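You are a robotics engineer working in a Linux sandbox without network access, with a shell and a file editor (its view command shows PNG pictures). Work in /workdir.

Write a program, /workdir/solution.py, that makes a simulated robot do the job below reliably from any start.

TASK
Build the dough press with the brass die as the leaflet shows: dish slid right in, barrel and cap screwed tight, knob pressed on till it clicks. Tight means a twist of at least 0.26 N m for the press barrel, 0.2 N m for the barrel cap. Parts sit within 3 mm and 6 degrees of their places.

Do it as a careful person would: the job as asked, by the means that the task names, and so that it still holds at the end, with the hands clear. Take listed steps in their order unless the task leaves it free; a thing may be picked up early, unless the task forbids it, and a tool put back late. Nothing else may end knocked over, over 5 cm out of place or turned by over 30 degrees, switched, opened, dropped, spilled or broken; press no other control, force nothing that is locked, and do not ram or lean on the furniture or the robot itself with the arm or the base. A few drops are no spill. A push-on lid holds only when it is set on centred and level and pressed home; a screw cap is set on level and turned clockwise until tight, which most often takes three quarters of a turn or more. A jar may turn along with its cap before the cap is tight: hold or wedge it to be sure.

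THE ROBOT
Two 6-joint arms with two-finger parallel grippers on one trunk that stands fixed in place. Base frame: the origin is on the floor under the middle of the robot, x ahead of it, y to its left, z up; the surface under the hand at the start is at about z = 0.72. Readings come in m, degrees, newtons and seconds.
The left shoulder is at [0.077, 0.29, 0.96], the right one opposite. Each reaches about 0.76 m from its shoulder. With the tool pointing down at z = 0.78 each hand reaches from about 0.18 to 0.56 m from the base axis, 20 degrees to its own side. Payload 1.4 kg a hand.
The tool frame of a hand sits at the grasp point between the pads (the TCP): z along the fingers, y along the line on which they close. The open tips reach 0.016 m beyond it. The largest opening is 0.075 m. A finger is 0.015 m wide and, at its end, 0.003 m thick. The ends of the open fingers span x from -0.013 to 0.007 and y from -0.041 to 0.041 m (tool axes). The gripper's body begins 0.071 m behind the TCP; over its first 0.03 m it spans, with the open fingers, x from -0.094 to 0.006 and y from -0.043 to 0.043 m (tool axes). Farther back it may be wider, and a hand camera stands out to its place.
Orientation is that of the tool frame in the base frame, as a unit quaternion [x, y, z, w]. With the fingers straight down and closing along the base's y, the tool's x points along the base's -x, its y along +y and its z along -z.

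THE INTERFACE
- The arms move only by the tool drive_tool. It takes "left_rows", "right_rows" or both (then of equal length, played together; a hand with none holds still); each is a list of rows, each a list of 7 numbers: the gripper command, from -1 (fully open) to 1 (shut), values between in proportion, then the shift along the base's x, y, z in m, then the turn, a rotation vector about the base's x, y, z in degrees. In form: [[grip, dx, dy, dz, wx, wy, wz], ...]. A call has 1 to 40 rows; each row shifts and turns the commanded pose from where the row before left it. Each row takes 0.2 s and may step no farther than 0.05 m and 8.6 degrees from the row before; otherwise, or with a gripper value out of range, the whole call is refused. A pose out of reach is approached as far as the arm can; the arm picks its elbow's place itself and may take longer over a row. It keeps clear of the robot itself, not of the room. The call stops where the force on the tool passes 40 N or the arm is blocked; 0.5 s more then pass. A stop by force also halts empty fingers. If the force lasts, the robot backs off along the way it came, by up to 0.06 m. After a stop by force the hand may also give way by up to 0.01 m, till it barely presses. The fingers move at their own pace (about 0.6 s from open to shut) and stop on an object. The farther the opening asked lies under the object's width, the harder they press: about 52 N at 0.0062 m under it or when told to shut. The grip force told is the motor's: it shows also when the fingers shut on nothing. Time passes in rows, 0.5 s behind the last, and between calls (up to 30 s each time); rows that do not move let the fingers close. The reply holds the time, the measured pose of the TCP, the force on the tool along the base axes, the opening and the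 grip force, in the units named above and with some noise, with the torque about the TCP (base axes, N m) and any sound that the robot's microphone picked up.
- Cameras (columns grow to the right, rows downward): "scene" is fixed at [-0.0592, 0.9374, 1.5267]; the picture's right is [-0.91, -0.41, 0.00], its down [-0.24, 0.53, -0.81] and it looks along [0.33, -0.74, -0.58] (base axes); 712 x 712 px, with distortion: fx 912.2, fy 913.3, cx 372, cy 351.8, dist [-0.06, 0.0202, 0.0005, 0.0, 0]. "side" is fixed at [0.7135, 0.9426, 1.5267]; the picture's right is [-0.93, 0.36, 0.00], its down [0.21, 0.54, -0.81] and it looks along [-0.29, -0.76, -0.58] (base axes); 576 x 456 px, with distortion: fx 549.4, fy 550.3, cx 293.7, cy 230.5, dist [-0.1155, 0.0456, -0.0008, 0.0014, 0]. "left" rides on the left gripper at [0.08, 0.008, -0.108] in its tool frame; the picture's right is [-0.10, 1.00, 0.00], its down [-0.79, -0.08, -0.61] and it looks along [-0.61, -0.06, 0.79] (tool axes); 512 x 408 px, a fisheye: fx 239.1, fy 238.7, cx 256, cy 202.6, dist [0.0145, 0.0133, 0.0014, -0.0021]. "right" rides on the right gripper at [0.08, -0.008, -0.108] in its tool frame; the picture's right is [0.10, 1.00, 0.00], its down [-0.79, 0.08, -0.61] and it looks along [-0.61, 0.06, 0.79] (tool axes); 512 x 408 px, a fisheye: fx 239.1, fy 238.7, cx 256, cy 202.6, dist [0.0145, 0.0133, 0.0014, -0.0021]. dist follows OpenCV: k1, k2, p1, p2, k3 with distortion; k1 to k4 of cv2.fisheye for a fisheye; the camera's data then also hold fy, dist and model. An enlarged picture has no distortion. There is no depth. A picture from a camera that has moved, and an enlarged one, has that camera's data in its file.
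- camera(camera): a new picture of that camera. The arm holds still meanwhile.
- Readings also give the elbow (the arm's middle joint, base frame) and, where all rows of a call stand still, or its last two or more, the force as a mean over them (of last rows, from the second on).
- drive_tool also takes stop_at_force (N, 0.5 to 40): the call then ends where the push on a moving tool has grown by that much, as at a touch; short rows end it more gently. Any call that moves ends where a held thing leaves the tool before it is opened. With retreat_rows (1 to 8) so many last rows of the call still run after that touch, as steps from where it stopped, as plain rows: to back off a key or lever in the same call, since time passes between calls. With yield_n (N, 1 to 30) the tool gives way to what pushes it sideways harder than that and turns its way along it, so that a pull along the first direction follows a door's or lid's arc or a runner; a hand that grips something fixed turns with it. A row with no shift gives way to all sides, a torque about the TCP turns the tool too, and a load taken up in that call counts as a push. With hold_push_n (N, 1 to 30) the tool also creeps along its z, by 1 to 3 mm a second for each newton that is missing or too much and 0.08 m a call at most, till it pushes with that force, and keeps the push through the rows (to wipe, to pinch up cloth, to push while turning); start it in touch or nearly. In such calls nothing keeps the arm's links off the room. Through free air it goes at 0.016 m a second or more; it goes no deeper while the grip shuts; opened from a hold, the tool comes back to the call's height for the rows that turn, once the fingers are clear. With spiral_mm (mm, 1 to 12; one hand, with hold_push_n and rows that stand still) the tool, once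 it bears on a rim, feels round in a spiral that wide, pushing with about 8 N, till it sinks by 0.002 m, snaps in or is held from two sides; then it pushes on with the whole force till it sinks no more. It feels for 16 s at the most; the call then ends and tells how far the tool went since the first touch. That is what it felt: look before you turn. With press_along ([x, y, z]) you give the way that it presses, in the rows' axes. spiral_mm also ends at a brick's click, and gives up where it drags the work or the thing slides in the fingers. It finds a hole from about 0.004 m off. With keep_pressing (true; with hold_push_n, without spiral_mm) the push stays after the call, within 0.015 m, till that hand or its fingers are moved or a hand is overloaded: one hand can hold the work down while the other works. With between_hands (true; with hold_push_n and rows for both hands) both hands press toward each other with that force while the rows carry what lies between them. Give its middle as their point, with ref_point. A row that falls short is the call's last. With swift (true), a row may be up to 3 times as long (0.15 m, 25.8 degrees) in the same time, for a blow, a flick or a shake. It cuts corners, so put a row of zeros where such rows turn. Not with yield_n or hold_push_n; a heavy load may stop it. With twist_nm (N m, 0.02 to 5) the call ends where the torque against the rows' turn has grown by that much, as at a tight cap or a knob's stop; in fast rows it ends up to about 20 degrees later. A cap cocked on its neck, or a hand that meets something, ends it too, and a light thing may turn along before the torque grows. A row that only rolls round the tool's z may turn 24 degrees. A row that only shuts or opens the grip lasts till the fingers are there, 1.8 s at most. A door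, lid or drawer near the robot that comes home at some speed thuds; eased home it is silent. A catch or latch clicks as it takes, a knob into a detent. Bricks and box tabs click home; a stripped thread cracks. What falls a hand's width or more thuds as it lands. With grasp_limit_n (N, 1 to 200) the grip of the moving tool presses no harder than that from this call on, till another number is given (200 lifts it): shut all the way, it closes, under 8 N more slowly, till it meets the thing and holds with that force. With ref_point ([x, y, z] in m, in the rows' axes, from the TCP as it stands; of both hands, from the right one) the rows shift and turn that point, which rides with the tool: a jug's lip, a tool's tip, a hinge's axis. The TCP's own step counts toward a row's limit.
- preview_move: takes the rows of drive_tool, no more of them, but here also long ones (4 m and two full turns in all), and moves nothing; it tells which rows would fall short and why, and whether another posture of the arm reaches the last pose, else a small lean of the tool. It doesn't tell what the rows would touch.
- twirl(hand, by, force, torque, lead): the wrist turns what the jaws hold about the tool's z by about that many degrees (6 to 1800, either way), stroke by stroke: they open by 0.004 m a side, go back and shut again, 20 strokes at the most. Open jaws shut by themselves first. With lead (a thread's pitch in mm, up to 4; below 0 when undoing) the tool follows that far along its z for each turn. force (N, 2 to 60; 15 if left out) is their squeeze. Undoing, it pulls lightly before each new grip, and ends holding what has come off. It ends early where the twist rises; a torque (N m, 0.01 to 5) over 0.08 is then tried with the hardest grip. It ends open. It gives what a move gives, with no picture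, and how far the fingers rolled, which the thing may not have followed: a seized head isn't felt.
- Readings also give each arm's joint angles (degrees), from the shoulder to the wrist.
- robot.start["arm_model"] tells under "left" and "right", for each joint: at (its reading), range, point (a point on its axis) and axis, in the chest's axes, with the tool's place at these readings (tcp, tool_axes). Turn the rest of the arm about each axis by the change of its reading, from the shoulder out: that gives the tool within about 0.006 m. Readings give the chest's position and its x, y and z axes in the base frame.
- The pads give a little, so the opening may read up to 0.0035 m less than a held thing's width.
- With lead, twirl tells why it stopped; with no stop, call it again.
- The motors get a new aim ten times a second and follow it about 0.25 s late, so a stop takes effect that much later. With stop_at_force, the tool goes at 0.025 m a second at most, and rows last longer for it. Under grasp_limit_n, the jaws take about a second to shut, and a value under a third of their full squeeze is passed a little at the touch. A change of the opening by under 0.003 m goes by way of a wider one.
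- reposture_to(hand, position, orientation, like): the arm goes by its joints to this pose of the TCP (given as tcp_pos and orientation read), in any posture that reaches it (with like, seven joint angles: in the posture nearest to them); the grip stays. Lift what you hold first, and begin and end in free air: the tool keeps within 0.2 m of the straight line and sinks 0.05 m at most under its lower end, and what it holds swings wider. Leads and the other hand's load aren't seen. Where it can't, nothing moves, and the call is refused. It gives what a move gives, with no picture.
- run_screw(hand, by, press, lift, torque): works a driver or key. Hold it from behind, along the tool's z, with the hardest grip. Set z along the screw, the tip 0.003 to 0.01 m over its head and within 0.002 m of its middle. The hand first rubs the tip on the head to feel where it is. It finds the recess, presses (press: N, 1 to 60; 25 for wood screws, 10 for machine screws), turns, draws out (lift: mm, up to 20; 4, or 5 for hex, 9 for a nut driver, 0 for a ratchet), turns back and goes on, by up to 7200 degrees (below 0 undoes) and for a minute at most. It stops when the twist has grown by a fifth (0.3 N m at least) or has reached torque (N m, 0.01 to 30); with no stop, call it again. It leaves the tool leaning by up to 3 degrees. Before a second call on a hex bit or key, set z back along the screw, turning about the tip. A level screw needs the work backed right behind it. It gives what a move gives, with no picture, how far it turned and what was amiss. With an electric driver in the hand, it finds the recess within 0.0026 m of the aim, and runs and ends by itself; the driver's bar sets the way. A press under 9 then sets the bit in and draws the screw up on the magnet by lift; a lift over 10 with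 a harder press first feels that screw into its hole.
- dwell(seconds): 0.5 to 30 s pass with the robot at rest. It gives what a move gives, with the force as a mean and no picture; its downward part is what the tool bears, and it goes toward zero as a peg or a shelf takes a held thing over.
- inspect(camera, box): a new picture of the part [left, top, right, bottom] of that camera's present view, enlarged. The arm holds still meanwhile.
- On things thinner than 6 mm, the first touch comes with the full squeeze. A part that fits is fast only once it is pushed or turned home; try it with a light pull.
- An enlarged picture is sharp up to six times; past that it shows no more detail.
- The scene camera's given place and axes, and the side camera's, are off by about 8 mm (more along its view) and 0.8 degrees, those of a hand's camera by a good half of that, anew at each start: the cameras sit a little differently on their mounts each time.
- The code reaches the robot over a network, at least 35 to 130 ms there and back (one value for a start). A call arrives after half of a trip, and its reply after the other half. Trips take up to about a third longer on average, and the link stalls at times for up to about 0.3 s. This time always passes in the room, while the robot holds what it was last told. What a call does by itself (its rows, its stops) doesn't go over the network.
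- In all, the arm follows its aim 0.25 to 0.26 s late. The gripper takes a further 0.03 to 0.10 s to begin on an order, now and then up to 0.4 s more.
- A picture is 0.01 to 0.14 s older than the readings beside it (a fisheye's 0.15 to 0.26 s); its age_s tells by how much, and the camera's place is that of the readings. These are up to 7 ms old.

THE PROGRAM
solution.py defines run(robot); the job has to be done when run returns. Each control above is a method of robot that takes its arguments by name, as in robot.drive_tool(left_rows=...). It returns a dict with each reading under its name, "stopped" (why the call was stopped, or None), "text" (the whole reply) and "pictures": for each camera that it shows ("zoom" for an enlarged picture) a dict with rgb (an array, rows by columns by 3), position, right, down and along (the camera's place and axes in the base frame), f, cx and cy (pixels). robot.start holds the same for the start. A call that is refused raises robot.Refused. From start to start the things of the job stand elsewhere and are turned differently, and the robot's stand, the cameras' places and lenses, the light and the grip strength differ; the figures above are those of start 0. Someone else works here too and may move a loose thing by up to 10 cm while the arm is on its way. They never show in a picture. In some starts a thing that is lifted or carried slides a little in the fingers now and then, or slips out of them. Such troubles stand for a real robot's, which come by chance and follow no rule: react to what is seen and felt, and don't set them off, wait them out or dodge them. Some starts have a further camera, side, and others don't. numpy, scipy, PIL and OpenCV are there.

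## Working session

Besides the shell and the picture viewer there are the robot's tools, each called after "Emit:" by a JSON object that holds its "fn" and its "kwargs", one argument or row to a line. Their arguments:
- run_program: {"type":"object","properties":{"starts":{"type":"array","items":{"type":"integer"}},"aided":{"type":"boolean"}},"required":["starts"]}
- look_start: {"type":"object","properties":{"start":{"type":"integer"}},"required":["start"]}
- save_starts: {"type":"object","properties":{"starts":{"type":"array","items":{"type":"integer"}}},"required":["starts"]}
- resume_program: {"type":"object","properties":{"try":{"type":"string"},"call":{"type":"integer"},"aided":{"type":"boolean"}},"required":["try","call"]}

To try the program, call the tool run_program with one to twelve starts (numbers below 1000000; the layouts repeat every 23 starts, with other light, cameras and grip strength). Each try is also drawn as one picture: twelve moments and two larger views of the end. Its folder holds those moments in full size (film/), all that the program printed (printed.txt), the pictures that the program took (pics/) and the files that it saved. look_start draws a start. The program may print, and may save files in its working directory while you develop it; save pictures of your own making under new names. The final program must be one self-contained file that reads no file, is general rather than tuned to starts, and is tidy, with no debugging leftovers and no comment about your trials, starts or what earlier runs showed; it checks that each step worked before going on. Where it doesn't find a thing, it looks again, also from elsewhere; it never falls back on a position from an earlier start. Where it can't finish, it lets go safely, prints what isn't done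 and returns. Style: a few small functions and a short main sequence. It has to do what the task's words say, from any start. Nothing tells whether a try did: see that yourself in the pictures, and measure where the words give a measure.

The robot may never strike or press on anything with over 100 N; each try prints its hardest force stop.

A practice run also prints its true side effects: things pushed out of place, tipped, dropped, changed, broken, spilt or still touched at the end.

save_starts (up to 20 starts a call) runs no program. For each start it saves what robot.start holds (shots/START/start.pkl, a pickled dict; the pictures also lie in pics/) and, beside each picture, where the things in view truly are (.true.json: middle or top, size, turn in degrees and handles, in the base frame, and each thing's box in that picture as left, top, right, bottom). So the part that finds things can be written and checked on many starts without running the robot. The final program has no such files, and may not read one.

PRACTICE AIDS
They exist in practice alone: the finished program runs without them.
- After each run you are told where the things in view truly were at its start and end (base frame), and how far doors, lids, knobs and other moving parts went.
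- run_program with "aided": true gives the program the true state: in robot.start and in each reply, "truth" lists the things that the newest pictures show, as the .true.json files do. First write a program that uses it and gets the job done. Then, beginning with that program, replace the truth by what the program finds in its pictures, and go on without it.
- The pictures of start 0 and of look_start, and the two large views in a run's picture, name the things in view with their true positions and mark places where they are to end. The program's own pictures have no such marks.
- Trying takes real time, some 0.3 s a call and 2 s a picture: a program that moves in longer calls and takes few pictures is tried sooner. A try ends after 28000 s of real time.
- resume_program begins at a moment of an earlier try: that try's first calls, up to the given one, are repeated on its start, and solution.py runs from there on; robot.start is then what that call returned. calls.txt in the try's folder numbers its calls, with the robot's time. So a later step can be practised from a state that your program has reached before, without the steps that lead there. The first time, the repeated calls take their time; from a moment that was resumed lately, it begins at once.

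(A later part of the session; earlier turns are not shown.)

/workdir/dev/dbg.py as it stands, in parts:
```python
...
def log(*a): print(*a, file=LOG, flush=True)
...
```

```bash
cd /workdir && cat src/3_vision.py src/4_arm.py
```

```text
# ---------------------------------------------------------------- seeing

def wood_colour(rgb):
    pixels = rgb.reshape(-1, 3).astype(np.float32)
    warm, yellow = -np.diff(np.log(pixels + 4)).T
    return np.median(pixels[(warm > 0.05) & (warm < 0.45) & (yellow > 0.28) & (yellow < 0.9) & (pixels[:, 0] > 70)], 0)


def sample(image, pixels):
    return cv2.remap(image, pixels.astype(np.float32), None, cv2.INTER_LINEAR,
                     borderMode=cv2.BORDER_CONSTANT, borderValue=(np.nan,) * 3)


class View:
    """A picture, its camera's pose, and maps of the parts' colours judged against the table's wood."""

    def __init__(self, picture, pose, wood):
        self.lens, self.pose = picture, pose
        self.rgb = picture['rgb'].astype(np.float32)
        smooth = np.log(cv2.GaussianBlur(self.rgb, (0, 0), 0.7) + 4)
        red, green, blue = np.moveaxis(smooth - np.log(wood + 4), -1, 0)
        warm, yellow = red - green, green - blue
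        self.maps = {
            'red': ramp(warm, 0.2, 0.45) * ramp(yellow, 0.35, 0.1),
            'grey': ramp(yellow, -0.12, -0.35) * ramp(warm, 0.1, -0.08),
            'blue': ramp(warm + yellow, -1.0, -1.4),
            'brass': ramp(yellow - warm, 0.12, 0.4),
            'dark': ramp(smooth.max(2) - np.log(wood[0]), -0.55, -1.0),
        }

    def colour(self, name):
        return 1 - self.maps[name[1:]] if name[0] == '-' else self.maps[name]

    def project(self, points):
        return project(self.lens, (points - self.pose[:3, 3]) @ self.pose[:3, :3])

    def outline(self, points, pose, spacing=4):
        """Points along the shape's outline: on the shape, in the picture, and their outward normals."""
        pixels = self.project(apply(pose, points))
        hull = cv2.convexHull(pixels.astype(np.float32), returnPoints=False)[:, 0]
        hull = np.r_[hull, hull[0]]
        sides = np.diff(pixels[hull], axis=0)
        lengths = norm(sides, axis=1)
        run = np.r_[0, np.cumsum(lengths)]
        marks = np.arange(0, run[-1], max(spacing, run[-1] / 400))
        side = np.searchsorted(run, marks, side='right') - 1
        share = ((marks - run[side]) / lengths[side])[:, None]
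        spots = points[hull[side]] * (1 - share) + points[hull[side + 1]] * share
        return spots, self.project(apply(pose, spots)), sides[side, ::-1] * [1, -1] / lengths[side, None]

    def find_edges(self, colour, pixels, normals, reach):
        """The best edge of the colour within reach along each normal, and how distinct it is."""
        steps = np.arange(-reach - 4, reach + 4.1, 0.5)
        across = pixels[:, None] + steps[:, None] * normals[:, None]
        fall = -7.5 * gaussian_filter1d(sample(self.colour(colour), across), 3, axis=1, order=1, truncate=2.6)
        slope = norm(gaussian_filter1d(sample(self.rgb, across), 1.5, axis=1, order=1), axis=2)
        score, steps = np.nan_to_num(fall.clip(0) * slope / (slope + 15))[:, 8:-8], steps[8:-8]
        best = (score * (1 - 0.5 * (steps / reach) ** 2)).argmax(1).clip(1, len(steps) - 2)
        before, peak, after = (score[np.arange(len(score)), best + k] for k in (-1, 0, 1))
        fine = np.clip((before - after) / np.minimum(before - 2 * peak + after, -1e-9), -2, 2) / 4
        return pixels + (steps[best] + fine)[:, None] * normals, peak

    def snap(self, edges, pose, reach):
        """The pose shifted across the picture to where its outlines suit the colours best."""
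        span = np.arange(-reach, reach + 1, max(2, reach / 30))
        shifts, score = np.array(list(product(span, span)))[:, None], 0
        for points, colour in edges:
            _, pixels, normals = self.outline(points, pose, 8)
            soft = cv2.GaussianBlur(self.colour(colour), (0, 0), 2.5)
            inner, outer = (sample(soft, shifts + pixels + side * normals) for side in (-5, 5))
            score = score + np.nan_to_num(inner - outer).clip(0).sum(1)
        depth = (apply(pose, edges[0][0].mean(0)) - self.pose[:3, 3]) @ self.pose[:3, 2]
        return shifted(pose, self.pose[:3, :2] @ shifts[score.argmax(), 0] * depth / self.lens['f'])

    def fit(self, edges, guess, doubt, reach=40):
        """Fits the outlines, starting from a guess with a doubt for each shift and turn.

        Returns the pose, the share of the outlines that was found, and the pose's information matrix.
        """
        pose, prior = self.snap(edges, guess, reach), np.diag(np.array(doubt, float) ** -2)
        for band in (24, 16, 12, 8, 6, 4, 3, 3):
            found = []
            for points, colour in edges:
                spots, pixels, normals = self.outline(points, pose)
                found.append((spots, normals, *self.find_edges(colour, pixels, normals, band)))
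            spots, normals, marks, strength = map(np.concatenate, zip(*found))
            trust, scale = np.where(strength > 0.06, np.minimum(strength / 0.25, 1), 0), max(band / 8, 0.4)

            def misses(trial):
                return ((self.project(apply(trial, spots)) - marks) * normals).sum(1)

            for slack in (3, 1, 1, 1, 1):
                miss = misses(pose)
                slopes = np.array([misses(nudged(pose, 1e-5 * axis)) - miss for axis in np.eye(6)]) / 1e-5
                weighted = slopes * trust / (1 + (miss / scale / slack) ** 2) / (4 * scale) ** 2
                information = weighted @ slopes.T + prior
                pose = nudged(pose, -np.linalg.solve(information, weighted @ miss + prior @ offset(pose, guess)))
        return pose, np.mean((abs(misses(pose)) < 1) & (trust > 0)), information


def project(lens, rays):
    """Pixels of points given in the camera's frame."""
    if lens.get('model') == 'fisheye':
        radius = np.hypot(rays[..., 0], rays[..., 1]) + 1e-9
        angle = np.arctan2(radius, rays[..., 2])
        gain = angle * np.polyval([*lens['dist'][::-1], 1], angle ** 2) / radius
    else:
        gain = 1 / np.maximum(rays[..., 2], 1e-3)
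    return rays[..., :2] * gain[..., None] * [lens['f'], lens.get('fy', lens['f'])] + [lens['cx'], lens['cy']]


def camera_pose(picture):
    axes = np.c_[picture['right'], picture['down'], picture['along']]
    return frame(picture['position'], Rotation.from_matrix(axes).as_matrix())


# ---------------------------------------------------------------- the arms

OPEN = 0.075
# An arm's errors: six joint offsets, the camera's shift and turn on its mount, the shoulder's sag.
USUAL_ERRORS = np.r_[np.zeros(12), 0.045]
ERROR_SPREAD = np.r_[0.02, [0.04] * 5, 0.003, 0.003, 0.006, [0.007] * 3, 0.04]


class Arm:
    """One arm. Its poses are true ones; the readings' errors are dealt with in here."""

    def __init__(self, robot, side):
        self.robot, self.side, self.state = robot, side, robot.start
        self.base = np.array([0.06, 0.3 if side == 'left' else -0.3, 0.96])
        self.errors = USUAL_ERRORS.copy()
        self.lens = robot.start['pictures'][side]
        self.mount = inv(self.read()) @ camera_pose(self.lens)
        self.wood = wood_colour(self.lens['rgb'])
        self.opening = OPEN
        self.load, self.hold = None, None   # the held thing's name, and its pose in the tool frame

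    def sense(self, name):
        return np.array(self.state[f'{self.side}_{name}'])

    def read(self):
        return frame(self.sense('tcp_pos'), Rotation.from_quat(self.sense('orientation')).as_matrix())

    def posture(self, read):
        """The joints' places and axes for a tool reading, and the slack (in m) to the arm's limits."""
        x, y, z, point = read[:3].T
        wrist = point - 0.1666 * z - 0.0435 * x
        out = unit((wrist - self.base) * [1, 1, 0])
        level = np.array([-out[1], out[0], 0])
        link = unit(z - (z @ level) * level)
        hinge = np.cross(level, link)
        shoulder, forearm_end = self.base + 0.02 * out, wrist - 0.074 * link
        span = forearm_end - shoulder
        stretch = norm(span)
        bend = np.arccos(np.clip((stretch ** 2 + 0.264 ** 2 - 0.2522 ** 2) / (0.528 * stretch), -1, 1))
        rise = np.arctan2(span @ out, span[2]) - bend
        elbow = shoulder + 0.264 * (np.sin(rise) * out + np.cos(rise) * UP)
        forearm = np.arctan2((forearm_end - elbow) @ out, (forearm_end - elbow)[2])
        pitch = np.degrees(np.pi - np.arctan2(link @ out, -link[2]) - forearm) - 13.8
        roll = np.degrees(np.arctan2(y @ hinge, x @ hinge))
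        slack = min(0.512 - stretch, stretch - 0.14, 2 * MM * min(86 - abs(pitch), 114 - abs(roll)))
        return [self.base, shoulder, elbow, forearm_end, wrist, wrist], [UP, level, level, level, hinge, z], slack

    def actual(self, read, errors):
        points, axes, _ = self.posture(read)
        angles = errors[:6].copy()
        angles[1] += errors[12] * (norm((points[4] - self.base)[:2]) - 0.4)
        for point, axis, angle in reversed(list(zip(points, axes, angles))):
            read = swung(read, point, turn(axis * angle))
        return read

    def reading(self, pose):
        """What the arm reads when the tool truly is at the pose."""
        read = pose
        for _ in range(4):
            read = nudged(read, offset(pose, self.actual(read, self.errors)))
        return read

    def pose(self):
        return self.actual(self.read(), self.errors)

    def slack(self, pose):
        return self.posture(nudged(pose, offset(pose, self.actual(pose, self.errors))))[2]

    def eye(self, errors):
        return self.mount @ frame(errors[6:9], turn(errors[9:12]))

    def bearing(self, point):
        return heading(point - self.base)

    def balls(self, opening=None):
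        """The hand and what it holds."""
        hand = hand_balls(self.opening if opening is None else opening)
        if self.load is None:
            return hand
        load = skin(self.load)
        return np.vstack([hand, np.c_[apply(self.hold, load[:, :3]), load[:, 3]]])

    def drive(self, steps, **options):
        """Plays steps (shift, turn) of the readings; tells why it stopped, if it did."""
        grip = 1 if self.load else 1 - 2 * self.opening / OPEN
        rows = [[float(value) for value in (grip, *step[:3], *np.degrees(step[3:]))] for step in steps]
        for first in range(0, len(rows), 40):
            self.state = self.robot.drive_tool(**{f'{self.side}_rows': rows[first:first + 40]}, **options)
            if self.state['stopped']:
                break
        return self.state['stopped']

    def move(self, *path, pace=0.03, **options):
        steps, start, last = [], self.pose(), self.read()
        for goal in path:
            for pose in between(start, goal, pace):
                aim = self.reading(pose)
                steps.append(offset(aim, last))
                last = aim
            start = goal
        return self.drive(steps + [np.zeros(6)], **options)

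    def settle(self, goal, within=0.8 * MM, tries=4):
        """Takes up what the soft joints fall short by."""
        for _ in range(tries):
            miss = offset(goal, self.pose())
            if norm(miss[:3]) < within and np.degrees(norm(miss[3:])) < 0.6:
                break
            self.move(nudged(self.pose(), 0.8 * miss))

    def spread(self, opening):
        self.opening, self.load = min(opening, OPEN), None
        self.drive([np.zeros(6)] * 2)

    def grip(self, name, hold):
        """Shuts on a thing and tells whether the gap is that of the thing."""
        self.load, self.hold = name, hold
        self.drive([np.zeros(6)] * 3, grasp_limit_n=THINGS[name].squeeze)
        self.opening = float(self.sense('finger_gap'))
        return self.holding()

    def holding(self):
        gap, width = self.sense('finger_gap') / MM, THINGS[self.load].width
        return max(width - 4, 0.4) < gap < width + 1.5

    def look(self, points=None, margin=0.015):
        """The whole picture, or an enlarged one of the given points."""
        pose = self.pose() @ self.eye(self.errors)
        if points is None:
            return View(self.robot.camera(camera=self.side)['pictures'][self.side], pose, self.wood)
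        rays = apply(inv(pose), points)
        pixels, size = project(self.lens, rays), np.array(self.lens['rgb'].shape[1::-1])
        half = np.ptp(pixels, axis=0).max() / 2 + margin * self.lens['f'] / norm(rays, axis=1).min()
        half = np.clip(half, 42, size[1] / 2)
        middle = np.clip((pixels.min(0) + pixels.max(0)) / 2, half, size - half)
        box = [int(value) for value in (*(middle - half), *(middle + half))]
        return View(self.robot.inspect(camera=self.side, box=box)['pictures']['zoom'], pose, self.wood)
```

```bash
cd /workdir && cat src/5_bench.py src/6_calibrate.py
```

```text
# ---------------------------------------------------------------- the bench: where things are, and ways round them

class Bench:
    def __init__(self, robot):
        self.arms = [Arm(robot, 'left'), Arm(robot, 'right')]
        self.loose = {}     # name: pose, of all that stands on the table
        self.built = []

    def stand(self):
        return self.loose['stand']

    def on_axis(self, height):
        """The upright pose on the press's axis, so many millimetres over the table."""
        return self.stand() @ frame(NECK + UP * height * MM)

    def home(self, name):
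        if name == 'dish':
            return self.stand() @ frame([0, RAILED, THINGS[name].seat * MM])
        return self.on_axis(THINGS[name].seat)

    def gaps(self, poses, balls, skip=()):
        """For each tool pose (rows) the balls' gap to the table, the shelf and each thing (columns)."""
        points = np.array([apply(pose, balls[:, :3]) for pose in poses])
        shelf = np.maximum(self.stand()[0, 3] + 0.14 - points[..., 0], TABLE + 0.27 - points[..., 2])
        things = {**self.loose, **{name: self.home(name) for name in self.built}}
        gaps = [points[..., 2] - TABLE + 0.012, shelf]
        gaps += [distance(points, pose, THINGS[name].solids) for name, pose in things.items() if name not in skip]
        return (np.array(gaps) - balls[:, 3]).min(2).T

    def risk(self, arm, poses, opening, skip=()):
        """A cost that grows as the hand comes near things, or the arm near its limits."""
        slack = min(arm.slack(pose) for pose in poses)
        if slack < 0:
            return 100 - 100 * slack
        gaps = self.gaps(poses, hand_balls(opening), skip).min(0)
        return np.sum(((0.012 - gaps).clip(0) / 0.008) ** 3) + (max(0.03 - slack, 0) / 0.02) ** 2

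    def travel(self, arm, goal):
        """Takes the hand to the goal on the lowest way that keeps clear of everything."""
        start, balls, best = arm.pose(), arm.balls(), (np.inf, None)
        ends = self.gaps([start, goal], balls)
        for height, back in product((0, 0.1, 0.14, 0.18, 0.22, 0.26, 0.3), (0, 0.06)):
            path = [start, raised(arm, start, height, back), raised(arm, goal, height, back), goal]
            poses = [pose for a, b in zip(path, path[1:]) for pose in between(a, b, 0.02, 12)]
            spots = np.array([pose[:3, 3] for pose in poses])
            wanted = np.minimum(*(gaps + 0.25 * norm(spots - end[:3, 3], axis=1)[:, None]
                                  for gaps, end in zip(ends, (start, goal)))).clip(None, 0.025)
            short = max((wanted - self.gaps(poses, balls)).max(), -2 * min(arm.slack(pose) for pose in poses))
            best = min(best, (short, path), key=lambda entry: entry[0])
            if short < 0.002:
                break
        if arm.move(*best[1][1:]):
            raise Trouble(f'the {arm.side} hand was stopped on its way')

    def park(self, arm):
        self.travel(arm, frame([0.22, 1.4 * arm.base[1], TABLE + 0.26], tool(0, 10)))


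def raised(arm, pose, height, back):
    """The pose lifted to a height over the table, and drawn towards the shoulder till it is within reach."""
    inward = unit((arm.base - pose[:3, 3]) * [1, 1, 0])
    pose = shifted(pose, UP * max(TABLE + height - pose[2, 3], 0) + inward * back)
    for _ in range(8):
        if arm.slack(pose) > 0 or norm((pose[:3, 3] - arm.base)[:2]) < 0.3:
            break
        pose = shifted(pose, inward * 0.012)
    return pose


def viewpoint(arm, target, swing, lean, away):
    """A reachable tool pose whose camera sees the target over the fingertips."""
    for lean in range(lean, 65, 5):
        rotation = tool(arm.bearing(target) + swing, lean)
        sight = rotation @ unit(np.array([-0.3, 0, 1]))
        pose = frame(target - away * sight - rotation @ arm.mount[:3, 3], rotation)
        if arm.slack(pose) > 0.015:
            break
    return pose


def gripping(name, place, yaw, lean):
    """The tool pose that grips a round part standing at the place."""
    thing, rotation = THINGS[name], tool(yaw, lean)
    behind = spin(yaw)[:, 0] * (7 if thing.tip > 20 else 3.5) * MM
    return frame(place[:3, 3] + UP * thing.tip * MM - behind - rotation @ PAD, rotation)


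def drawn_back(pose, length):
    return shifted(pose, unit(UP - pose[:3, 2]) * length)


def open_for(name):
    return min((THINGS[name].width + 22) * MM, OPEN)


def plan_round(bench, name):
    """The arm, the lean, and the yaws for gripping and for fitting a round part."""
    thing, place, plans = THINGS[name], bench.loose[name], []
    for arm, lean in product(bench.arms, range(20, 61, 5)):
        def pick_cost(yaw):
            pose = gripping(name, place, yaw, lean)
            cost = bench.risk(arm, [pose, drawn_back(pose, 0.025), drawn_back(pose, 0.05)], open_for(name), [name])
            return cost + ((yaw - arm.bearing(place[:3, 3])) / 70) ** 2

        def fit_cost(yaw):
            poses = [gripping(name, bench.on_axis(height), yaw, lean) for height in (thing.seat, thing.rim + 10)]
            cost = bench.risk(arm, poses, (thing.width + 8) * MM)
            return cost + ((yaw - arm.bearing(bench.stand()[:3, 3])) / 70) ** 2

        costs, yaws = zip(*(min((cost(yaw), yaw) for yaw in arm.bearing(spot[:3, 3]) + np.arange(-75, 76, 10))
                            for cost, spot in ((pick_cost, place), (fit_cost, bench.stand()))))
        plans.append((sum(costs) + (lean / 30) ** 2, arm, lean, *yaws))
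    return min(plans, key=lambda plan: plan[0])


def plan_dish(bench):
    """The arm, and the tool poses for gripping the dish by its wall and for holding it when it is home."""
    place, home, plans = bench.loose['dish'], bench.home('dish'), []
    walls = [((side * 36.3, y), facing) for side in (-1, 1) for y in (-44, -30) for facing in (90, -90)]
    walls += [((x, -61.3), facing) for x in (-15, 0, 15) for facing in (0, 180)]
    for arm, ((x, y), facing), lean in product(bench.arms, walls, range(5, 46, 5)):
        hold = gripping('dish', frame([x * MM, y * MM, 0]), facing, lean)
        slide = [home @ frame([0, -back, lift]) @ hold for back, lift in ((0, 0), (SLIDE / 2, 0), (SLIDE, 0), (SLIDE, 0.02))]
        cost = bench.risk(arm, slide, 0.012, ['dish']) + ((lean - 20) / 30) ** 2
        for pose in (place @ frame(rotation=spin(flip)) @ hold for flip in (0, 180) if cost < 100):
            plans.append((cost + bench.risk(arm, [pose, drawn_back(pose, 0.05)], 0.02, ['dish']), arm, pose, hold))
    return min(plans, key=lambda plan: plan[0])


SLIDE = 0.035
# ---------------------------------------------------------------- calibration

def doubt(level, upward, degrees, yaw=None):
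    return [level * MM, level * MM, upward * MM, *np.radians([degrees, degrees, degrees if yaw is None else yaw])]


def bulk(name, pose):
    return apply(pose, np.vstack([points for points, _ in THINGS[name].edges]))


def solve_errors(bench, stand_sights, finger_sights):
    """Finds both arms' errors, and the stand's place, that explain all sights; returns the worst miss."""
    first, lift = bench.stand(), frame(UP * 0.06)
    tips = np.array([PAD + [0, side * OPEN / 2, 0] for side in (-1, 1)])

    def unpack(values):
        errors = USUAL_ERRORS + values[3:].reshape(2, -1) * ERROR_SPREAD
        return dict(zip(bench.arms, errors)), nudged(first, np.r_[values[:2] * 0.1, 0, 0, 0, values[2]])

    def misses(values):
        errors, stand = unpack(values)
        rows = [offset(arm.actual(read, errors[arm]) @ arm.eye(errors[arm]) @ seen @ lift, stand @ lift)
                / doubt(1, 1, 0.3) for arm, read, seen in stand_sights]
        rows += [(apply(arm.eye(errors[arm]) @ seen, tips) - tips).ravel() / (0.4 * MM) for arm, seen in finger_sights]
        return np.concatenate([*rows, values])

    result = least_squares(misses, np.zeros(3 + 2 * len(USUAL_ERRORS)), method='lm', max_nfev=150)
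    errors, bench.loose['stand'] = unpack(result.x)
    for arm in bench.arms:
        arm.errors = errors[arm]
    return abs(result.fun).max()


def calibrate(bench):
    stand_sights, finger_sights = [], []
    for arm, other in (bench.arms, bench.arms[::-1]):
        bench.park(other)
        for swing, lean, away in ((0, 10, 0.33), (40, 25, 0.32), (0, 40, 0.33), (-40, 25, 0.3), (0, 5, 0.26)):
            bench.travel(arm, viewpoint(arm, bench.on_axis(30)[:3, 3], swing, lean, away))
            if sum(who is arm for who, _ in finger_sights) < 2:
                edges = finger_edges(float(arm.sense('finger_gap')))
                view = arm.look(apply(arm.pose(), np.vstack([points for points, _ in edges])), 0.012)
                pose, share, _ = view.fit(edges, arm.pose(), doubt(5, 5, 0.5), 50)
                if share > 0.45:
                    finger_sights.append((arm, inv(view.pose) @ pose))
            view = arm.look(bulk('stand', bench.stand()), 0.02)
            pose, share, _ = view.fit(THINGS['stand'].edges, bench.stand(), doubt(20, 20, 3.5), 80)
            if share > 0.3:
                stand_sights.append((arm, arm.read(), inv(view.pose) @ pose))
                worst = solve_errors(bench, stand_sights, finger_sights)
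    return worst
```

```bash
cd /workdir && cat dev/dbg.py dev/common.py dev/e1.py dev/e3.py dev/e4.py dev/load.py dev/show.py dev/sq.py build.sh
```

```text
# ======== debugging wrapper (development only)
import pickle, sys, time, traceback
np.set_printoptions(precision=2, suppress=True, linewidth=220)
LOG = open('log.txt', 'w'); REC = []; TRUTH = {}; COUNT = [0]; CLOCK = [0]
NAMES={'press stand':'stand','catch dish':'dish','stick die':'die','noodle die':'noodle die','press gasket':'gasket','gasket rest':'rest','press barrel':'barrel','press plunger':'plunger','barrel cap':'cap','palm knob':'knob','leaflet':'leaflet'}
def log(*a): print(*a, file=LOG, flush=True)
def mmdeg(v): return np.r_[v[:3]*1e3, np.degrees(v[3:])]
def true_places():
    out={}
    for n,t in TRUTH.items():
        T=frame([*t['centre'][:2],t['foot_top_z'][0]],spin(t['yaw'])); out[n]=T@frame([0,-.0965,0]) if n=='leaflet' else T
    return out
def note_truth(r):
    for t in r.get('truth') or []:
        if t['name'] in NAMES: TRUTH[NAMES[t['name']]]=dict(t,call=COUNT[0])
def say_truth(*names):
    for n in names:
        t=TRUTH.get(n)
        if t: log('   TRUE',n,t['centre'],'yaw',t['yaw'],'tilt',t['tilt'],t['foot_top_z'],'@',t['call'],{k:v for k,v in t.items() if k not in('name','centre','yaw','tilt','foot_top_z','call','box','size')})
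class Spy:
    def __init__(s,robot): s._r=robot; s.start=robot.start; s.Refused=robot.Refused; note_truth(robot.start)
    def __getattr__(s,name):
        def call(**k):
            r=getattr(s._r,name)(**k); COUNT[0]+=1; note_truth(r)
            if 'time' in r:
                CLOCK[0]=r['time']
                h=k.get('hand') or ('left' if 'left_rows' in k else 'right'); rows=k.get(h+'_rows',[])
                extra=[l for l in r['text'].split('\n') if not l.startswith(('left_','right_','time','chest','truth','left joints','right joints')) and l.strip()]
                log(f"#{COUNT[0]} {r['time']} {h[0]} n{len(rows)}",{a:(np.round(b,3).tolist() if not isinstance(b,str) else b) for a,b in k.items() if 'rows' not in a} or '','p',np.round(np.array(r[h+'_tcp_pos'])*1e3,1).tolist(),'F',r[h+'_contact_force'],'T',r[h+'_wrist_torque'],'gap %.1f'%(r[h+'_finger_gap']*1e3),r[h+'_grasp_force'],'STOP '+str(r['stopped']) if r['stopped'] else '',' '.join(extra)[:400])
            return r
        return call
_init=View.__init__
def _spy_init(s,picture,pose,wood):
    _init(s,picture,pose,wood); s.rec=dict(pic={k:v for k,v in picture.items() if k!='rgb'},jpg=cv2.imencode('.png',picture['rgb'])[1],pose=pose,wood=wood,call=COUNT[0],fits=[],truth={k:dict(v) for k,v in TRUTH.items()},tag=TAG[0]); REC.append(s.rec)
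View.__init__=_spy_init
TAG=['']
def tag(t): TAG[0]=t; log('==',t)
_fit=View.fit
def _spy_fit(s,edges,guess,doubt,*a,**k):
    out=_fit(s,edges,guess,doubt,*a,**k); name=next((n for n,t in THINGS.items() if t.edges is edges),'other')
    s.rec['fits'].append(dict(name=name,edges=edges,guess=guess,doubt=doubt,out=out))
    log(f'   pic {len(REC)-1} fit {name} share {out[1]:.2f} moved',mmdeg(offset(out[0],guess)),'at',out[0][:3,3]*1e3); return out
View.fit=_spy_fit
def checkpoint(bench,name):
    pickle.dump(dict(arms=[{k:v for k,v in vars(a).items() if k not in('robot','state')} for a in bench.arms],bench={k:v for k,v in vars(bench).items() if k!='arms'},count=COUNT[0],truth=TRUTH),open(f'state_{name}.pkl','wb')); log('CHECKPOINT',name,'call',COUNT[0])
def restore(robot,path):
    D=pickle.load(open(path,'rb')); bench=Bench.__new__(Bench); vars(bench).update(D['bench']); bench.arms=[]; COUNT[0]=D['count']; TRUTH.update(D['truth'])
    for d in D['arms']:
        a=Arm.__new__(Arm); vars(a).update(d); a.robot=robot; a.state=robot.start; bench.arms.append(a)
    return bench
def finish():
    pickle.dump(REC,open('rec.pkl','wb')); log('END calls',COUNT[0],'cpu',round(time.process_time()))
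def guarded(f):
    def run(robot):
        try: f(Spy(robot))
        except Exception:
            log(traceback.format_exc()); print(traceback.format_exc()[-300:])
        finish()
    return run
def pick(bench,name):
    cost,arm,lean,yaw,yaw2=plan_round(bench,name); log('plan',name,arm.side,cost,lean,yaw,yaw2)
    other=[a for a in bench.arms if a is not arm][0]; bench.park(other)
    arm.opening=open_for(name)
    tag('find '+name)
    bench.travel(arm,drawn_back(gripping(name,bench.loose[name],yaw,lean),0.05))
    for back in (0.012,0):
        view=arm.look(bulk(name,bench.loose[name]))
        pose,share,_=view.fit(THINGS[name].edges,bench.loose[name],doubt(8,1.5,0.3))
        if share>0.3: bench.loose[name]=frame(pose[:3,3])
        goal=drawn_back(gripping(name,bench.loose[name],yaw,lean),back); arm.move(goal,pace=0.012); arm.settle(goal)
    log('miss',mmdeg(offset(arm.pose(),goal)))
    hold=inv(arm.pose())@bench.loose.pop(name); hold[1,3]=0
    log('grip',arm.grip(name,hold)); tag('held '+name)
    view=arm.look(bulk(name,arm.pose()@hold)); view.fit(THINGS[name].edges,arm.pose()@hold,doubt(3,3,2)); say_truth(name)
    arm.move(shifted(arm.pose(),UP*0.025),pace=0.012)
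    view=arm.look(bulk(name,arm.pose()@hold)); view.fit(THINGS[name].edges,arm.pose()@hold,doubt(3,3,2)); say_truth(name)
    return arm,yaw2-yaw
def over(bench,arm,height,yaw):
    part=arm.pose()@arm.hold; R=spin(yaw)@part[:3,:3]
    R=turn(np.cross(R[:,2],UP))@R
    return frame(bench.on_axis(height)[:3,3],R)@inv(arm.hold)
NECKS=THINGS['stand'].edges[2:]
def swing_steps(arm,start,point,a,b,by=5):
    angles=np.linspace(a,b,int(np.ceil(abs(b-a)/by))+1)
    aims=[arm.reading(swung(start,point,spin(t))) for t in angles]
    return [offset(q,p) for p,q in zip(aims,aims[1:])]
def restand(bench,arm):
    bench.travel(arm,viewpoint(arm,bench.on_axis(60)[:3,3],0,20,0.33))
    view=arm.look(bulk('stand',bench.stand()),0.02); p,s,_=view.fit(THINGS['stand'].edges,bench.stand(),doubt(8,1,0.3,5))
    bench.loose['stand']=frame([*p[:2,3],TABLE],spin(heading(p[:3,0])))
def pick(bench,name):
    cost,arm,lean,yaw,yaw2=plan_round(bench,name); log('plan',name,arm.side,cost,lean,yaw,yaw2)
    other=[a for a in bench.arms if a is not arm][0]; bench.park(other)
    arm.opening=open_for(name)
    tag('find '+name)
    bench.travel(arm,drawn_back(gripping(name,bench.loose[name],yaw,lean),0.05))
    for back in (0.012,0):
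        view=arm.look(bulk(name,bench.loose[name]))
        pose,share,_=view.fit(THINGS[name].edges,bench.loose[name],doubt(8,1.5,0.3))
        if share>0.3: bench.loose[name]=frame(pose[:3,3])
        goal=drawn_back(gripping(name,bench.loose[name],yaw,lean),back); arm.move(goal,pace=0.012); arm.settle(goal)
    log('miss',mmdeg(offset(arm.pose(),goal)))
    hold=inv(arm.pose())@bench.loose.pop(name); hold[1,3]=0
    log('grip',arm.grip(name,hold)); tag('held '+name)
    view=arm.look(bulk(name,arm.pose()@hold)); view.fit(THINGS[name].edges,arm.pose()@hold,doubt(3,3,2)); say_truth(name)
    arm.move(shifted(arm.pose(),UP*0.025),pace=0.012)
    view=arm.look(bulk(name,arm.pose()@hold)); view.fit(THINGS[name].edges,arm.pose()@hold,doubt(3,3,2)); say_truth(name)
    return arm,yaw2-yaw
def over(bench,arm,height,yaw):
    part=arm.pose()@arm.hold; R=spin(yaw)@part[:3,:3]
    R=turn(np.cross(R[:,2],UP))@R
    return frame(bench.on_axis(height)[:3,3],R)@inv(arm.hold)
NECKS=THINGS['stand'].edges[2:]
@guarded
def run(robot):
    bench=Bench(robot); bench.loose=true_places(); tag('calib')
    log('worst',calibrate(bench)); 
    for a in bench.arms: log(a.side,np.degrees(a.errors[:6]),mmdeg(a.errors[6:12]),a.errors[12])
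    S=true_places()['stand']; log('stand err',mmdeg(offset(bench.stand(),S)))
    for n in bench.loose:
        if n!='stand': bench.loose[n]=shifted(bench.loose[n],bench.stand()[:3,3]-S[:3,3])
    checkpoint(bench,'calib')
    for name in('die','gasket','barrel'):
        th=THINGS[name]
        arm,yaw=pick(bench,name); tag('over '+name)
        bench.travel(arm,over(bench,arm,th.rim+12,yaw))
        for h in(12,4):
            arm.settle(over(bench,arm,th.rim+h,0)); part=arm.pose()@arm.hold
            view=arm.look(np.vstack([apply(part,lathe((29,0),(29,15))),apply(bench.stand(),NECKS[0][0])]),0.008)
            view.fit(th.edges,part,doubt(3,3,2)); view.fit(NECKS,bench.stand(),doubt(3,2,0.3)); log('   believed',part[:3,3]*1e3,bench.on_axis(0)[:3,3]*1e3); say_truth(name,'stand')
        arm.look()
        checkpoint(bench,'over_'+name)
        tag('down '+name)
        for h in np.r_[np.arange(th.rim+1,th.seat,-3),th.seat-1]:
            goal=over(bench,arm,h,0); arm.move(goal,pace=0.003); log('   miss',h,mmdeg(offset(arm.pose(),goal)))
            if arm.pose()[2,3]-goal[2,3]>0.0035: break
        view=arm.look(apply(bench.stand(),NECKS[0][0]),0.02); say_truth(name,'stand')
        arm.spread(arm.opening+0.012); bench.built.append(name)
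        arm.move(drawn_back(arm.pose(),0.04),pace=0.012)
        view=arm.look(apply(bench.stand(),NECKS[0][0]),0.02); say_truth(name,'stand')
        checkpoint(bench,'done_'+name)
def swing_steps(arm,start,point,a,b,by=5):
    angles=np.linspace(a,b,int(np.ceil(abs(b-a)/by))+1)
    aims=[arm.reading(swung(start,point,spin(t))) for t in angles]
    return [offset(q,p) for p,q in zip(aims,aims[1:])]
@guarded
def run(robot):
    bench=restore(robot,'/workdir/runs/010_start0/state_s5.pkl'); arm=bench.arms[0]; tag('screw')
    mid=arm.bearing(bench.stand()[:3,3]); lean=20
    def at(y,z=79): return gripping('barrel',bench.on_axis(z),mid+y,lean)
    def peek():
        arm.look(apply(bench.on_axis(75),lathe((34,0),(29,22))),0.005); say_truth('barrel','stand')
    over=0
    for stroke in range(7):
        arm.move(*[at(y) for y in np.arange(-30,46,15)])
        arm.settle(at(45),tries=2); arm.grip('barrel',np.eye(4)); peek()
        start=arm.pose(); point=bench.on_axis(0)[:3,3]; y=0
        while y>-89:
            by=4 if over else 15
            arm.drive(swing_steps(arm,start,point,y,y-by)+[np.zeros(6)]*2); y-=by
            log('   miss',y,mmdeg(offset(arm.pose(),swung(start,point,spin(y)))))
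            if arm.sense('wrist_torque')[2]>0.15 or over: over+=1; peek()
            if abs(TRUTH['stand']['yaw']+89)>8 or over>14: break
        arm.spread(0.064); checkpoint(bench,f's{stroke}')
        if abs(TRUTH['stand']['yaw']+89)>8 or over>14: break
    peek()
@guarded
def run(robot):
    bench=restore(robot,'/workdir/runs/011_start0/state_s6.pkl'); arm=bench.arms[0]; tag('stand')
    arm.opening=0.075; arm.move(drawn_back(arm.pose(),0.06)); restand(bench,arm)
    for name in('plunger','cap','knob'):
        th=THINGS[name]
        arm,yaw=pick(bench,name); tag('over '+name)
        bench.travel(arm,over(bench,arm,th.rim+12,yaw))
        for h in(12,4):
            arm.settle(over(bench,arm,th.rim+h,0)); part=arm.pose()@arm.hold
            view=arm.look(np.vstack([apply(part,lathe((27,0),(27,20))),apply(bench.on_axis(175),lathe((24,0)))]),0.006)
            view.fit(th.edges,part,doubt(3,3,2)); log('   believed',part[:3,3]*1e3,bench.on_axis(0)[:3,3]*1e3); say_truth(name,'barrel','plunger')
        arm.look()
        checkpoint(bench,'over_'+name)
        tag('down '+name)
        h=th.rim+1
        while h>th.seat-4:
            goal=over(bench,arm,h,0); arm.move(goal,pace=0.004); log('   miss',h,mmdeg(offset(arm.pose(),goal)))
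            if arm.pose()[2,3]-goal[2,3]>0.0045: break
            h-=3 if h>th.rim-16 or h<th.seat+24 else 10
        box=apply(bench.on_axis(170),lathe((28,0),(20,75)))
        view=arm.look(box,0.005); say_truth(name,'stand'); checkpoint(bench,'down_'+name)
        if name=='knob':
            for f in(5,10,15,20,25,30):
                arm.drive([np.zeros(6)]*8,hold_push_n=f,press_along=[0,0,-1]); arm.look(box,0.005); say_truth(name,'plunger')
                if 'click' in arm.state['text']: break
        if name=='cap':
            mid=arm.bearing(bench.stand()[:3,3]); lean=np.degrees(np.arccos(-arm.pose()[2,2])); z=(arm.pose()@arm.hold)[2,3]*1e3-720; log('z',z,lean)
            def at(y): return gripping('cap',bench.on_axis(z+1),mid+y,lean)
            y0=heading(-arm.pose()[:3,0])-mid
            for stroke in range(16):
                stop=arm.drive(swing_steps(arm,arm.pose(),bench.on_axis(0)[:3,3],0,-50-y0,4)+[np.zeros(6)]*2,twist_nm=0.3)
                arm.look(box,0.005); say_truth(name,'stand')
                if stop: arm.drive([np.zeros(6)]*3); break
                z-=(50+y0)/180; arm.spread(0.07)
                arm.move(*[at(y) for y in np.arange(-30,51,20)]); arm.settle(at(50),tries=1); arm.grip('cap',np.eye(4)); y0=50
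        arm.spread(arm.opening+0.014); bench.built.append(name)
        arm.move(drawn_back(arm.pose(),0.04),pace=0.012)
        view=arm.look(box,0.005); say_truth(name,'stand')
        checkpoint(bench,'done_'+name)
import pickle,sys,glob,os
sys.path.insert(0,'/workdir/dev')
from mont import mont
for _f in sorted(glob.glob('/workdir/src/[1-9]_*.py')): exec(compile(open(_f).read(),_f,'exec'))
np.set_printoptions(precision=2,suppress=True,linewidth=200)
def fake(k):
    class R: start=pickle.load(open(f'/workdir/shots/{k}/start.pkl','rb'))
    return R
def draw(view,edges,T,scale=1,gamma=1):
    im=cv2.resize(view.lens['rgb'][...,::-1].copy(),None,fx=scale,fy=scale,interpolation=cv2.INTER_CUBIC)
    if gamma!=1: im=(255*(im/255.)**gamma).astype(np.uint8)
    for P,c in edges:
        _,u,n=view.outline(P,T,6); m,s=view.find_edges(c,u,n,3); ok=(abs(((m-u)*n).sum(1))<1)&(s>.06)
        for p,o in zip(u,ok):
            p=(p+0.5)*scale-0.5
            if np.abs(p).max()<5000: cv2.circle(im,(int(round(p[0]*16)),int(round(p[1]*16))),14,(0,255,0) if o else (255,0,255),-1,cv2.LINE_AA,4)
    return im
NAMES={'press stand':'stand','catch dish':'dish','stick die':'die','noodle die':'noodle die','press gasket':'gasket','gasket rest':'rest','press barrel':'barrel','press plunger':'plunger','barrel cap':'cap','palm knob':'knob','leaflet':'leaflet'}
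def true_places(items):
    out={}
    for t in items:
        if t['name'] in NAMES:
            T=frame([*t['centre'][:2],t['foot_top_z'][0]],spin(t['yaw']))
            out[NAMES[t['name']]]=T@frame([0,-.0965,0]) if t['name']=='leaflet' else T
    return out
def layout(k):
    import json
    items=[]
    for f in glob.glob(f'/workdir/shots/{k}/pics/*.true.json'): items+=json.load(open(f))['things']
    return true_places(items)
ORDER=['dish','die','gasket','barrel','plunger','cap','knob']
# show.py run out cols size [raw] indices/tags
exec(open('/workdir/dev/load.py').read())
def load_rec(run):
    R=pickle.load(open(glob.glob(f'/workdir/runs/{run}*/rec.pkl')[0],'rb'))
    return R
def view_of(r): return View(dict(r['pic'],rgb=cv2.imdecode(r['jpg'],1)),r['pose'],r['wood'])
if __name__=='__main__':
    R=load_rec(sys.argv[1]); out,cols,size=sys.argv[2],int(sys.argv[3]),int(sys.argv[4]); sel=sys.argv[5:]; ims=[];lab=[]
    for i,r in enumerate(R):
        if str(i) in sel or r['tag'] in sel or any('-' in s and s[0].isdigit() and int(s.split('-')[0])<=i<=int(s.split('-')[1]) for s in sel):
            v=view_of(r); im=v.lens['rgb'][...,::-1].copy()
            if 'raw' not in sel:
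                for f in r['fits']:
                    o=draw(v,f['edges'],f['out'][0]); m=(o!=v.lens['rgb'][...,::-1]).any(2); im[m]=o[m]
            ims.append(im); lab.append(f"{i} #{r['call']} {r['tag']} "+' '.join(f"{f['out'][1]:.2f}" for f in r['fits']))
    mont(ims,out,cols,size,lab)
import sys,re
# squeeze a log: join miss/TRUE lines onto the call line
out=[]
for l in open(sys.argv[1]):
    l=l.rstrip()
    m=re.match(r'\s+TRUE (\w+) \[(.*?)\] yaw (\S+) tilt (\S+) \[(.*?)\]',l)
    if m: out[-1]+=f" |{m[1][:3]} {[round(float(x)*1e3) for x in m[2].split(',')]} y{float(m[3]):.0f} t{m[4]}"
    elif l.startswith('   miss'): out[-1]+=' '+re.sub(r'\s+',' ',l)
    else: out.append(re.sub(r' p \[.*?(\S+)\]',r' z\1',l).replace(', ',','))
print('\n'.join(out))
#!/bin/bash
# ./build.sh            -> final program;  ./build.sh dev/exp.py -> with debugging wrapper and that experiment
cd /workdir
if [ -z "$1" ]; then cat src/[1-9]_*.py > solution.py; else cat src/[1-9]_*.py dev/dbg.py "$@" > solution.py; fi
python3 -m py_compile solution.py && wc -l solution.py
```

```bash
cd /workdir && ls shots/0 shots/0/pics && cat shots/0/pics/*left.true.json | head -80; ls runs; ls pics v | head -30
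```

```text
shots/0:
pics
start.pkl

shots/0/pics:
000_left.json
000_left.png
000_left.true.json
000_right.json
000_right.png
000_right.true.json
000_scene.json
000_scene.png
000_scene.true.json
000_side.json
000_side.png
000_side.true.json
{"time_s": 0.0, "things": [{"name": "press stand", "centre": [0.41, 0.062, 0.762], "size": [0.12, 0.16, 0.085], "yaw": -89.0, "tilt": 0, "foot_top_z": [0.72, 0.805], "box": [159, 114, 244, 220]}, {"name": "catch dish", "centre": [0.378, -0.179, 0.729], "size": [0.075, 0.125, 0.018], "yaw": -71.0, "tilt": 0, "foot_top_z": [0.72, 0.738], "box": [54, 129, 118, 199]}, {"name": "stick die", "centre": [0.332, 0.186, 0.726], "size": [0.04, 0.04, 0.012], "yaw": -84.0, "tilt": 0, "foot_top_z": [0.72, 0.732], "box": [258, 98, 285, 124]}, {"name": "press gasket", "centre": [0.314, 0.278, 0.734], "size": [0.05, 0.05, 0.004], "yaw": -88.0, "tilt": 0, "foot_top_z": [0.732, 0.736], "box": [312, 81, 346, 115]}, {"name": "press plunger", "centre": [0.485, -0.315, 0.787], "size": [0.04, 0.04, 0.135], "yaw": 14.0, "tilt": 0, "foot_top_z": [0.72, 0.855], "box": [33, 207, 75, 262]}, {"name": "press barrel", "centre": [0.429, 0.187, 0.774], "size": [0.058, 0.058, 0.108], "yaw": 23.0, "tilt": 0, "foot_top_z": [0.72, 0.828], "box": [260, 147, 301, 210]}, {"name": "barrel cap", "centre": [0.339, -0.072, 0.728], "size": [0.055, 0.055, 0.017], "yaw": 1.0, "tilt": 0, "foot_top_z": [0.72, 0.737], "box": [106, 120, 140, 156]}, {"name": "palm knob", "centre": [0.447, 0.324, 0.732], "size": [0.042, 0.042, 0.024], "yaw": 130.0, "tilt": 0, "foot_top_z": [0.72, 0.744], "box": [337, 156, 360, 179]}, {"name": "gasket rest", "centre": [0.314, 0.278, 0.726], "size": [0.034, 0.062, 0.012], "yaw": -88.0, "tilt": 0, "foot_top_z": [0.72, 0.732], "box": [314, 75, 343, 119]}, {"name":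 "blue tray left inner wall", "centre": [0.42, -0.388, 0.721], "handles": [[0.42, -0.373, 0.721]], "moves": "turns", "axis": [1.0, 0.0, 0.0], "pivot": [0.42, -0.412, 0.721], "now": 0.0, "shut_open": [90.0, 0.0], "box": [16, 170, 53, 217]}, {"name": "noodle die", "centre": [0.34, 0.345, 0.726], "size": [0.04, 0.04, 0.012], "yaw": -90.0, "tilt": 0, "foot_top_z": [0.72, 0.732], "box": [351, 98, 377, 125]}, {"name": "blue tray left wall top", "centre": [0.42, -0.415, 0.721], "moves": "turns", "axis": [1.0, 0.0, 0.0], "pivot": [0.42, -0.419, 0.721], "now": 0.0, "shut_open": [90.0, 0.0], "box": [14, 173, 41, 217]}, {"name": "blue tray left front ear", "centre": [0.331, -0.441, 0.721], "handles": [[0.335, -0.416, 0.721]], "moves": "turns", "axis": [1.0, 0.0, 0.0], "pivot": [0.329, -0.47, 0.721], "now": 0.0, "shut_open": [90.0, 0.0], "box": [-5, 157, 17, 178]}, {"name": "blue tray left outer wall", "centre": [0.42, -0.443, 0.721], "moves": "turns", "axis": [1.0, 0.0, 0.0], "pivot": [0.42, -0.467, 0.721], "now": 0.0, "shut_open": [90.0, 0.0], "box": [5, 171, 42, 220]}, {"name": "leaflet", "centre": [0.659, 0.001, 0.853], "size": [0.42, 0.193, 0.265], "yaw": -99.0, "tilt": 0, "foot_top_z": [0.72, 0.985], "box": [81, 223, 301, 378]}, {"name": "egg", "centre": [0.707, -0.103, 1.076], "size": [0.043, 0.043, 0.057], "yaw": 17.0, "tilt": 94, "foot_top_z": [1.046, 1.106], "box": [129, 401, 162, 425]}]}003_start4
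004_start4
005_start0
006_start0
007_start0
007_start1
007_start2
007_start3
007_start4
007_start9
008_start4
009_start0
010_start0
011_start0
012_start0
pics:

v:
a.png
b.png
scenes0.png
scenes1.png
scenes2.png
scenes3.png
```

View /workdir/start0/pics/000_scene.png

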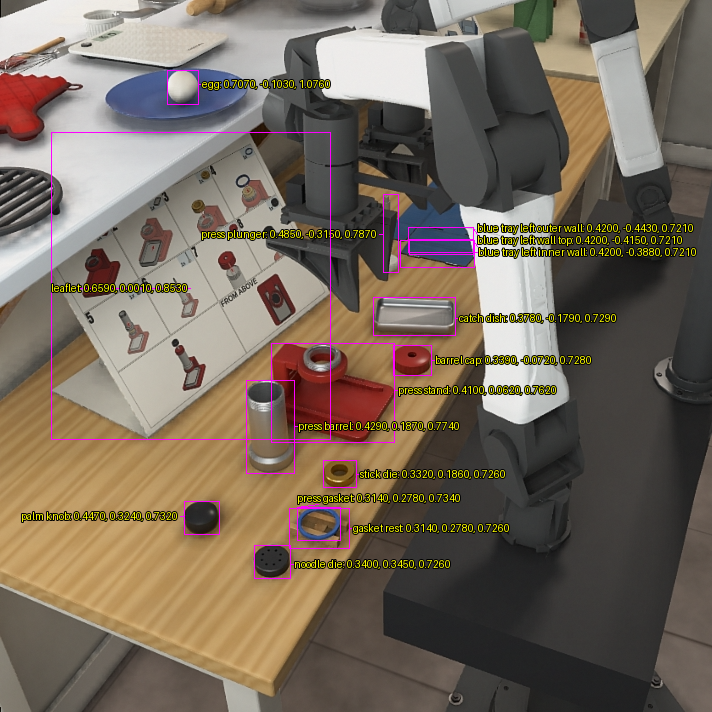

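```bash
cd /workdir && cat dev/mont.py dev/showlog.py dev/dims.py; python3 - <<'E'
import pickle
L=pickle.load(open('runs/006_start0/log.pkl','rb'))
print(type(L),len(L))
for i,r in enumerate(L):
    print(i,{k:(v if isinstance(v,(str,int,float)) else type(v).__name__) for k,v in r.items()} if isinstance(r,dict) else type(r))
    if i>3: break
E
```

```text
import sys,cv2,numpy as np
def mont(ims,out,cols=3,size=600,labels=None):
    t=[]
    for i,im in enumerate(ims):
        h,w=im.shape[:2]; s=size/max(h,w)
        im=cv2.resize(im,None,fx=s,fy=s,interpolation=cv2.INTER_AREA if s<1 else cv2.INTER_CUBIC)
        c=np.zeros((size,size,3),np.uint8); c[:im.shape[0],:im.shape[1]]=im[:size,:size]
        if labels: cv2.putText(c,str(labels[i]),(4,16),0,0.5,(0,255,255),1)
        t.append(c)
    while len(t)%cols: t.append(np.zeros_like(t[0]))
    cv2.imwrite(out,np.vstack([np.hstack(t[i:i+cols]) for i in range(0,len(t),cols)]))
if __name__=='__main__':
    out,cols,size=sys.argv[1],int(sys.argv[2]),int(sys.argv[3]); fs=sys.argv[4:]
    mont([cv2.imread(f) for f in fs],out,cols,size,['/'.join(f.split('/')[-3:]) for f in fs])
import sys,pickle,cv2
sys.path.insert(0,'/workdir/dev')
from mont import mont
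L=pickle.load(open(sys.argv[1]+'/log.pkl','rb'))['log']
out,cols,size=sys.argv[2],int(sys.argv[3]),int(sys.argv[4])
sel=sys.argv[5:]
idx=[i for i,l in enumerate(L) if l['tag'] in sel or str(i) in sel]
mont([L[i]['pic']['rgb'][...,::-1] for i in idx],out,cols,size,[f"{i} {L[i]['cam']} {L[i]['tag']}" for i in idx])
import sys,glob,pickle; sys.path.insert(0,'/workdir/dev')
from vis import *
from mont import mont
from base0 import Rz
from scipy.optimize import least_squares
d='runs/006_start0'; D=pickle.load(open(d+'/log.pkl','rb')); L=D['log']; TR=D['truth']
wood={h:woodof(cv2.imread(f'{d}/pics/000_{h}.png')[...,::-1]) for h in('left','right','scene','side')}
pose=lambda n:frame([*TR[n]['centre'][:2],TR[n]['foot_top_z'][0]],Rz(TR[n]['yaw']))
corr={}
for i,l in enumerate(L):
    if l['tag']=='full' or l['tag']=='press stand':
        v=View(l['pic'],wood[l['cam']]); T,q,H=fit(v,STAND,pose('press stand'),[.02,.02,.02,.06,.06,.06] if l['cam'] in('left','right') else [.01]*3+[.005]*3,80 if l['box'] else 16)
        if l['tag']=='full': k=i
        corr[k]=pose('press stand')@np.linalg.inv(T)
def view(i):
    k=max(j for j in corr if j<=i); v=View(L[i]['pic'],wood[L[i]['cam']]); v.T=corr[k]@v.T; return v
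def edges(v,c,u,n,W):
    if c!='any': return edge_scores(v,c,u,n,W)
    s=np.arange(-W-4,W+4.1,0.5); q=u[:,None]+s[:,None]*n[:,None]
    g=np.linalg.norm(gaussian_filter1d(sample(v.rgb,q),1.5,axis=1,order=1),axis=2); return s[8:-8],np.nan_to_num(g/(g+30))[:,8:-8]
def run(name,idx,model,d0,first=1):
    keys=list(d0); d0=np.array([d0[k] for k in keys],float); dd=d0.copy(); M=lambda x:model(**dict(zip(keys,x)))
    V=[view(i) for i in idx]; T0=pose(name); Ts=[fit(v,M(d0)[:first],T0,[.004]*3+[.001,.001,.02],60)[0] for v in V]; X=np.zeros((len(V),6))
    for W in(8,6,5,4,3,3,2):
        obs=[]
        for j,v in enumerate(V):
            T=nudged(Ts[j],X[j])
            for m,(P,c) in enumerate(M(dd)):
                q,u,n=outline(v,T,P); k=np.linalg.norm(q[:,None]-P[None],axis=2).argmin(1); s,e=edges(v,c,u,n,W); i=(e*(1-.4*(s/W)**2)).argmax(1); ok=e.max(1)>0.08
                obs.append((j,m,k[ok],(q-P[k])[ok],n[ok],(u+s[i][:,None]*n)[ok]))
        def res(z):
            Mm=M(z[:len(dd)]); x=z[len(dd):].reshape(-1,6); TT=[nudged(Ts[j],x[j]) for j in range(len(V))]
            return np.concatenate([((V[j].project(apply(TT[j],Mm[m][0][k]+o))-u)*n).sum(1) for j,m,k,o,n,u in obs]+[(z[:len(dd)]-d0)*0.3]+[gap(T,T0)/([.002]*3+[.002,.002,.02]) for T in TT])
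        s=least_squares(res,np.r_[dd,X.ravel()],loss='cauchy',f_scale=W/4,x_scale=np.r_[np.ones(len(dd)),np.tile([1e-3]*3+[.01]*3,len(V))],max_nfev=8); dd=s.x[:len(dd)]; X=s.x[len(dd):].reshape(-1,6)
    print(name,np.median(abs(s.fun)).round(2),dict(zip(keys,dd.round(1).tolist())))
    return [draw(v,M(dd),nudged(Ts[j],X[j])) for j,v in enumerate(V)]
ims=[]
ims+=run('press barrel',[2,6,9,14,59],lambda zs,zc,rt,ri,ro:[(lathe((ro,107.6)),'grey'),(lathe((29,zs)),'any'),(lathe((29,0.5),(29,zs)),'any'),(lathe((rt,zc),(rt,106)),'any'),(lathe((ri,107.8)),'any')],dict(zs=16,zc=21,rt=24,ri=21.5,ro=23.5),1)
ims+=run('barrel cap',[3,10,39,43,61],lambda ze,rh,zh,r2:[(lathe((27.5,0.3),(27.5,ze),(r2,16),(rh,zh)),'red'),(lathe((rh,zh)),'any'),(lathe((27.5,ze)),'any')],dict(ze=14,rh=7,zh=17,r2=16))
ims+=run('press plunger',[44,46,52,60],lambda zd,rr,zs,rp:[(lathe((20,0.5),(20,zd)),'grey'),(lathe((rr,zd),(rr,zs)),'any'),(lathe((rp,zs),(rp,134.3)),'any'),(lathe((rr,zs)),'any')],dict(zd=13,rr=6,zs=124,rp=4))
ims+=run('stick die',[22,28],lambda rh,rt:[(lathe((20,0.5),(20,11.2),(19.2,12)),'brass'),(lathe((rh,12)),'any'),(lathe((rt,12)),'any')],dict(rh=10,rt=19.2))
ims+=run('press gasket',[23,29,56,64],lambda ri,z0:[(lathe((25,z0),(25,4-z0)),'blue'),(lathe((ri,4)),'any')],dict(ri=20.6,z0=0.3))
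ims+=run('palm knob',[11,24,30,55,63],lambda r0,z1,z2,r3,z3,r4:[(lathe((r0,0),(21,z1),(21,z2),(r3,z3),(r4,24)),'dark'),(lathe((r3,z3)),'any')],dict(r0=17,z1=5,z2=13,r3=19,z3=20,r4=4))
ims+=run('catch dish',[38,42,54,62],lambda r,t,z,rb:[(slab(37.5-r,62.5-r,(r,z)),'grey'),(slab(37.5-r,62.5-r,(r-t,z)),'any'),(slab(37.5-r,62.5-r,(r,z),(r,4),(r-rb,0)),'any')],dict(r=12,t=2,z=17,rb=4))
mont(ims[:14],'v/a.png',5,400); mont(ims[14:],'v/b.png',5,400)
<class 'dict'> 2
0 <class 'str'>
1 <class 'str'>
```

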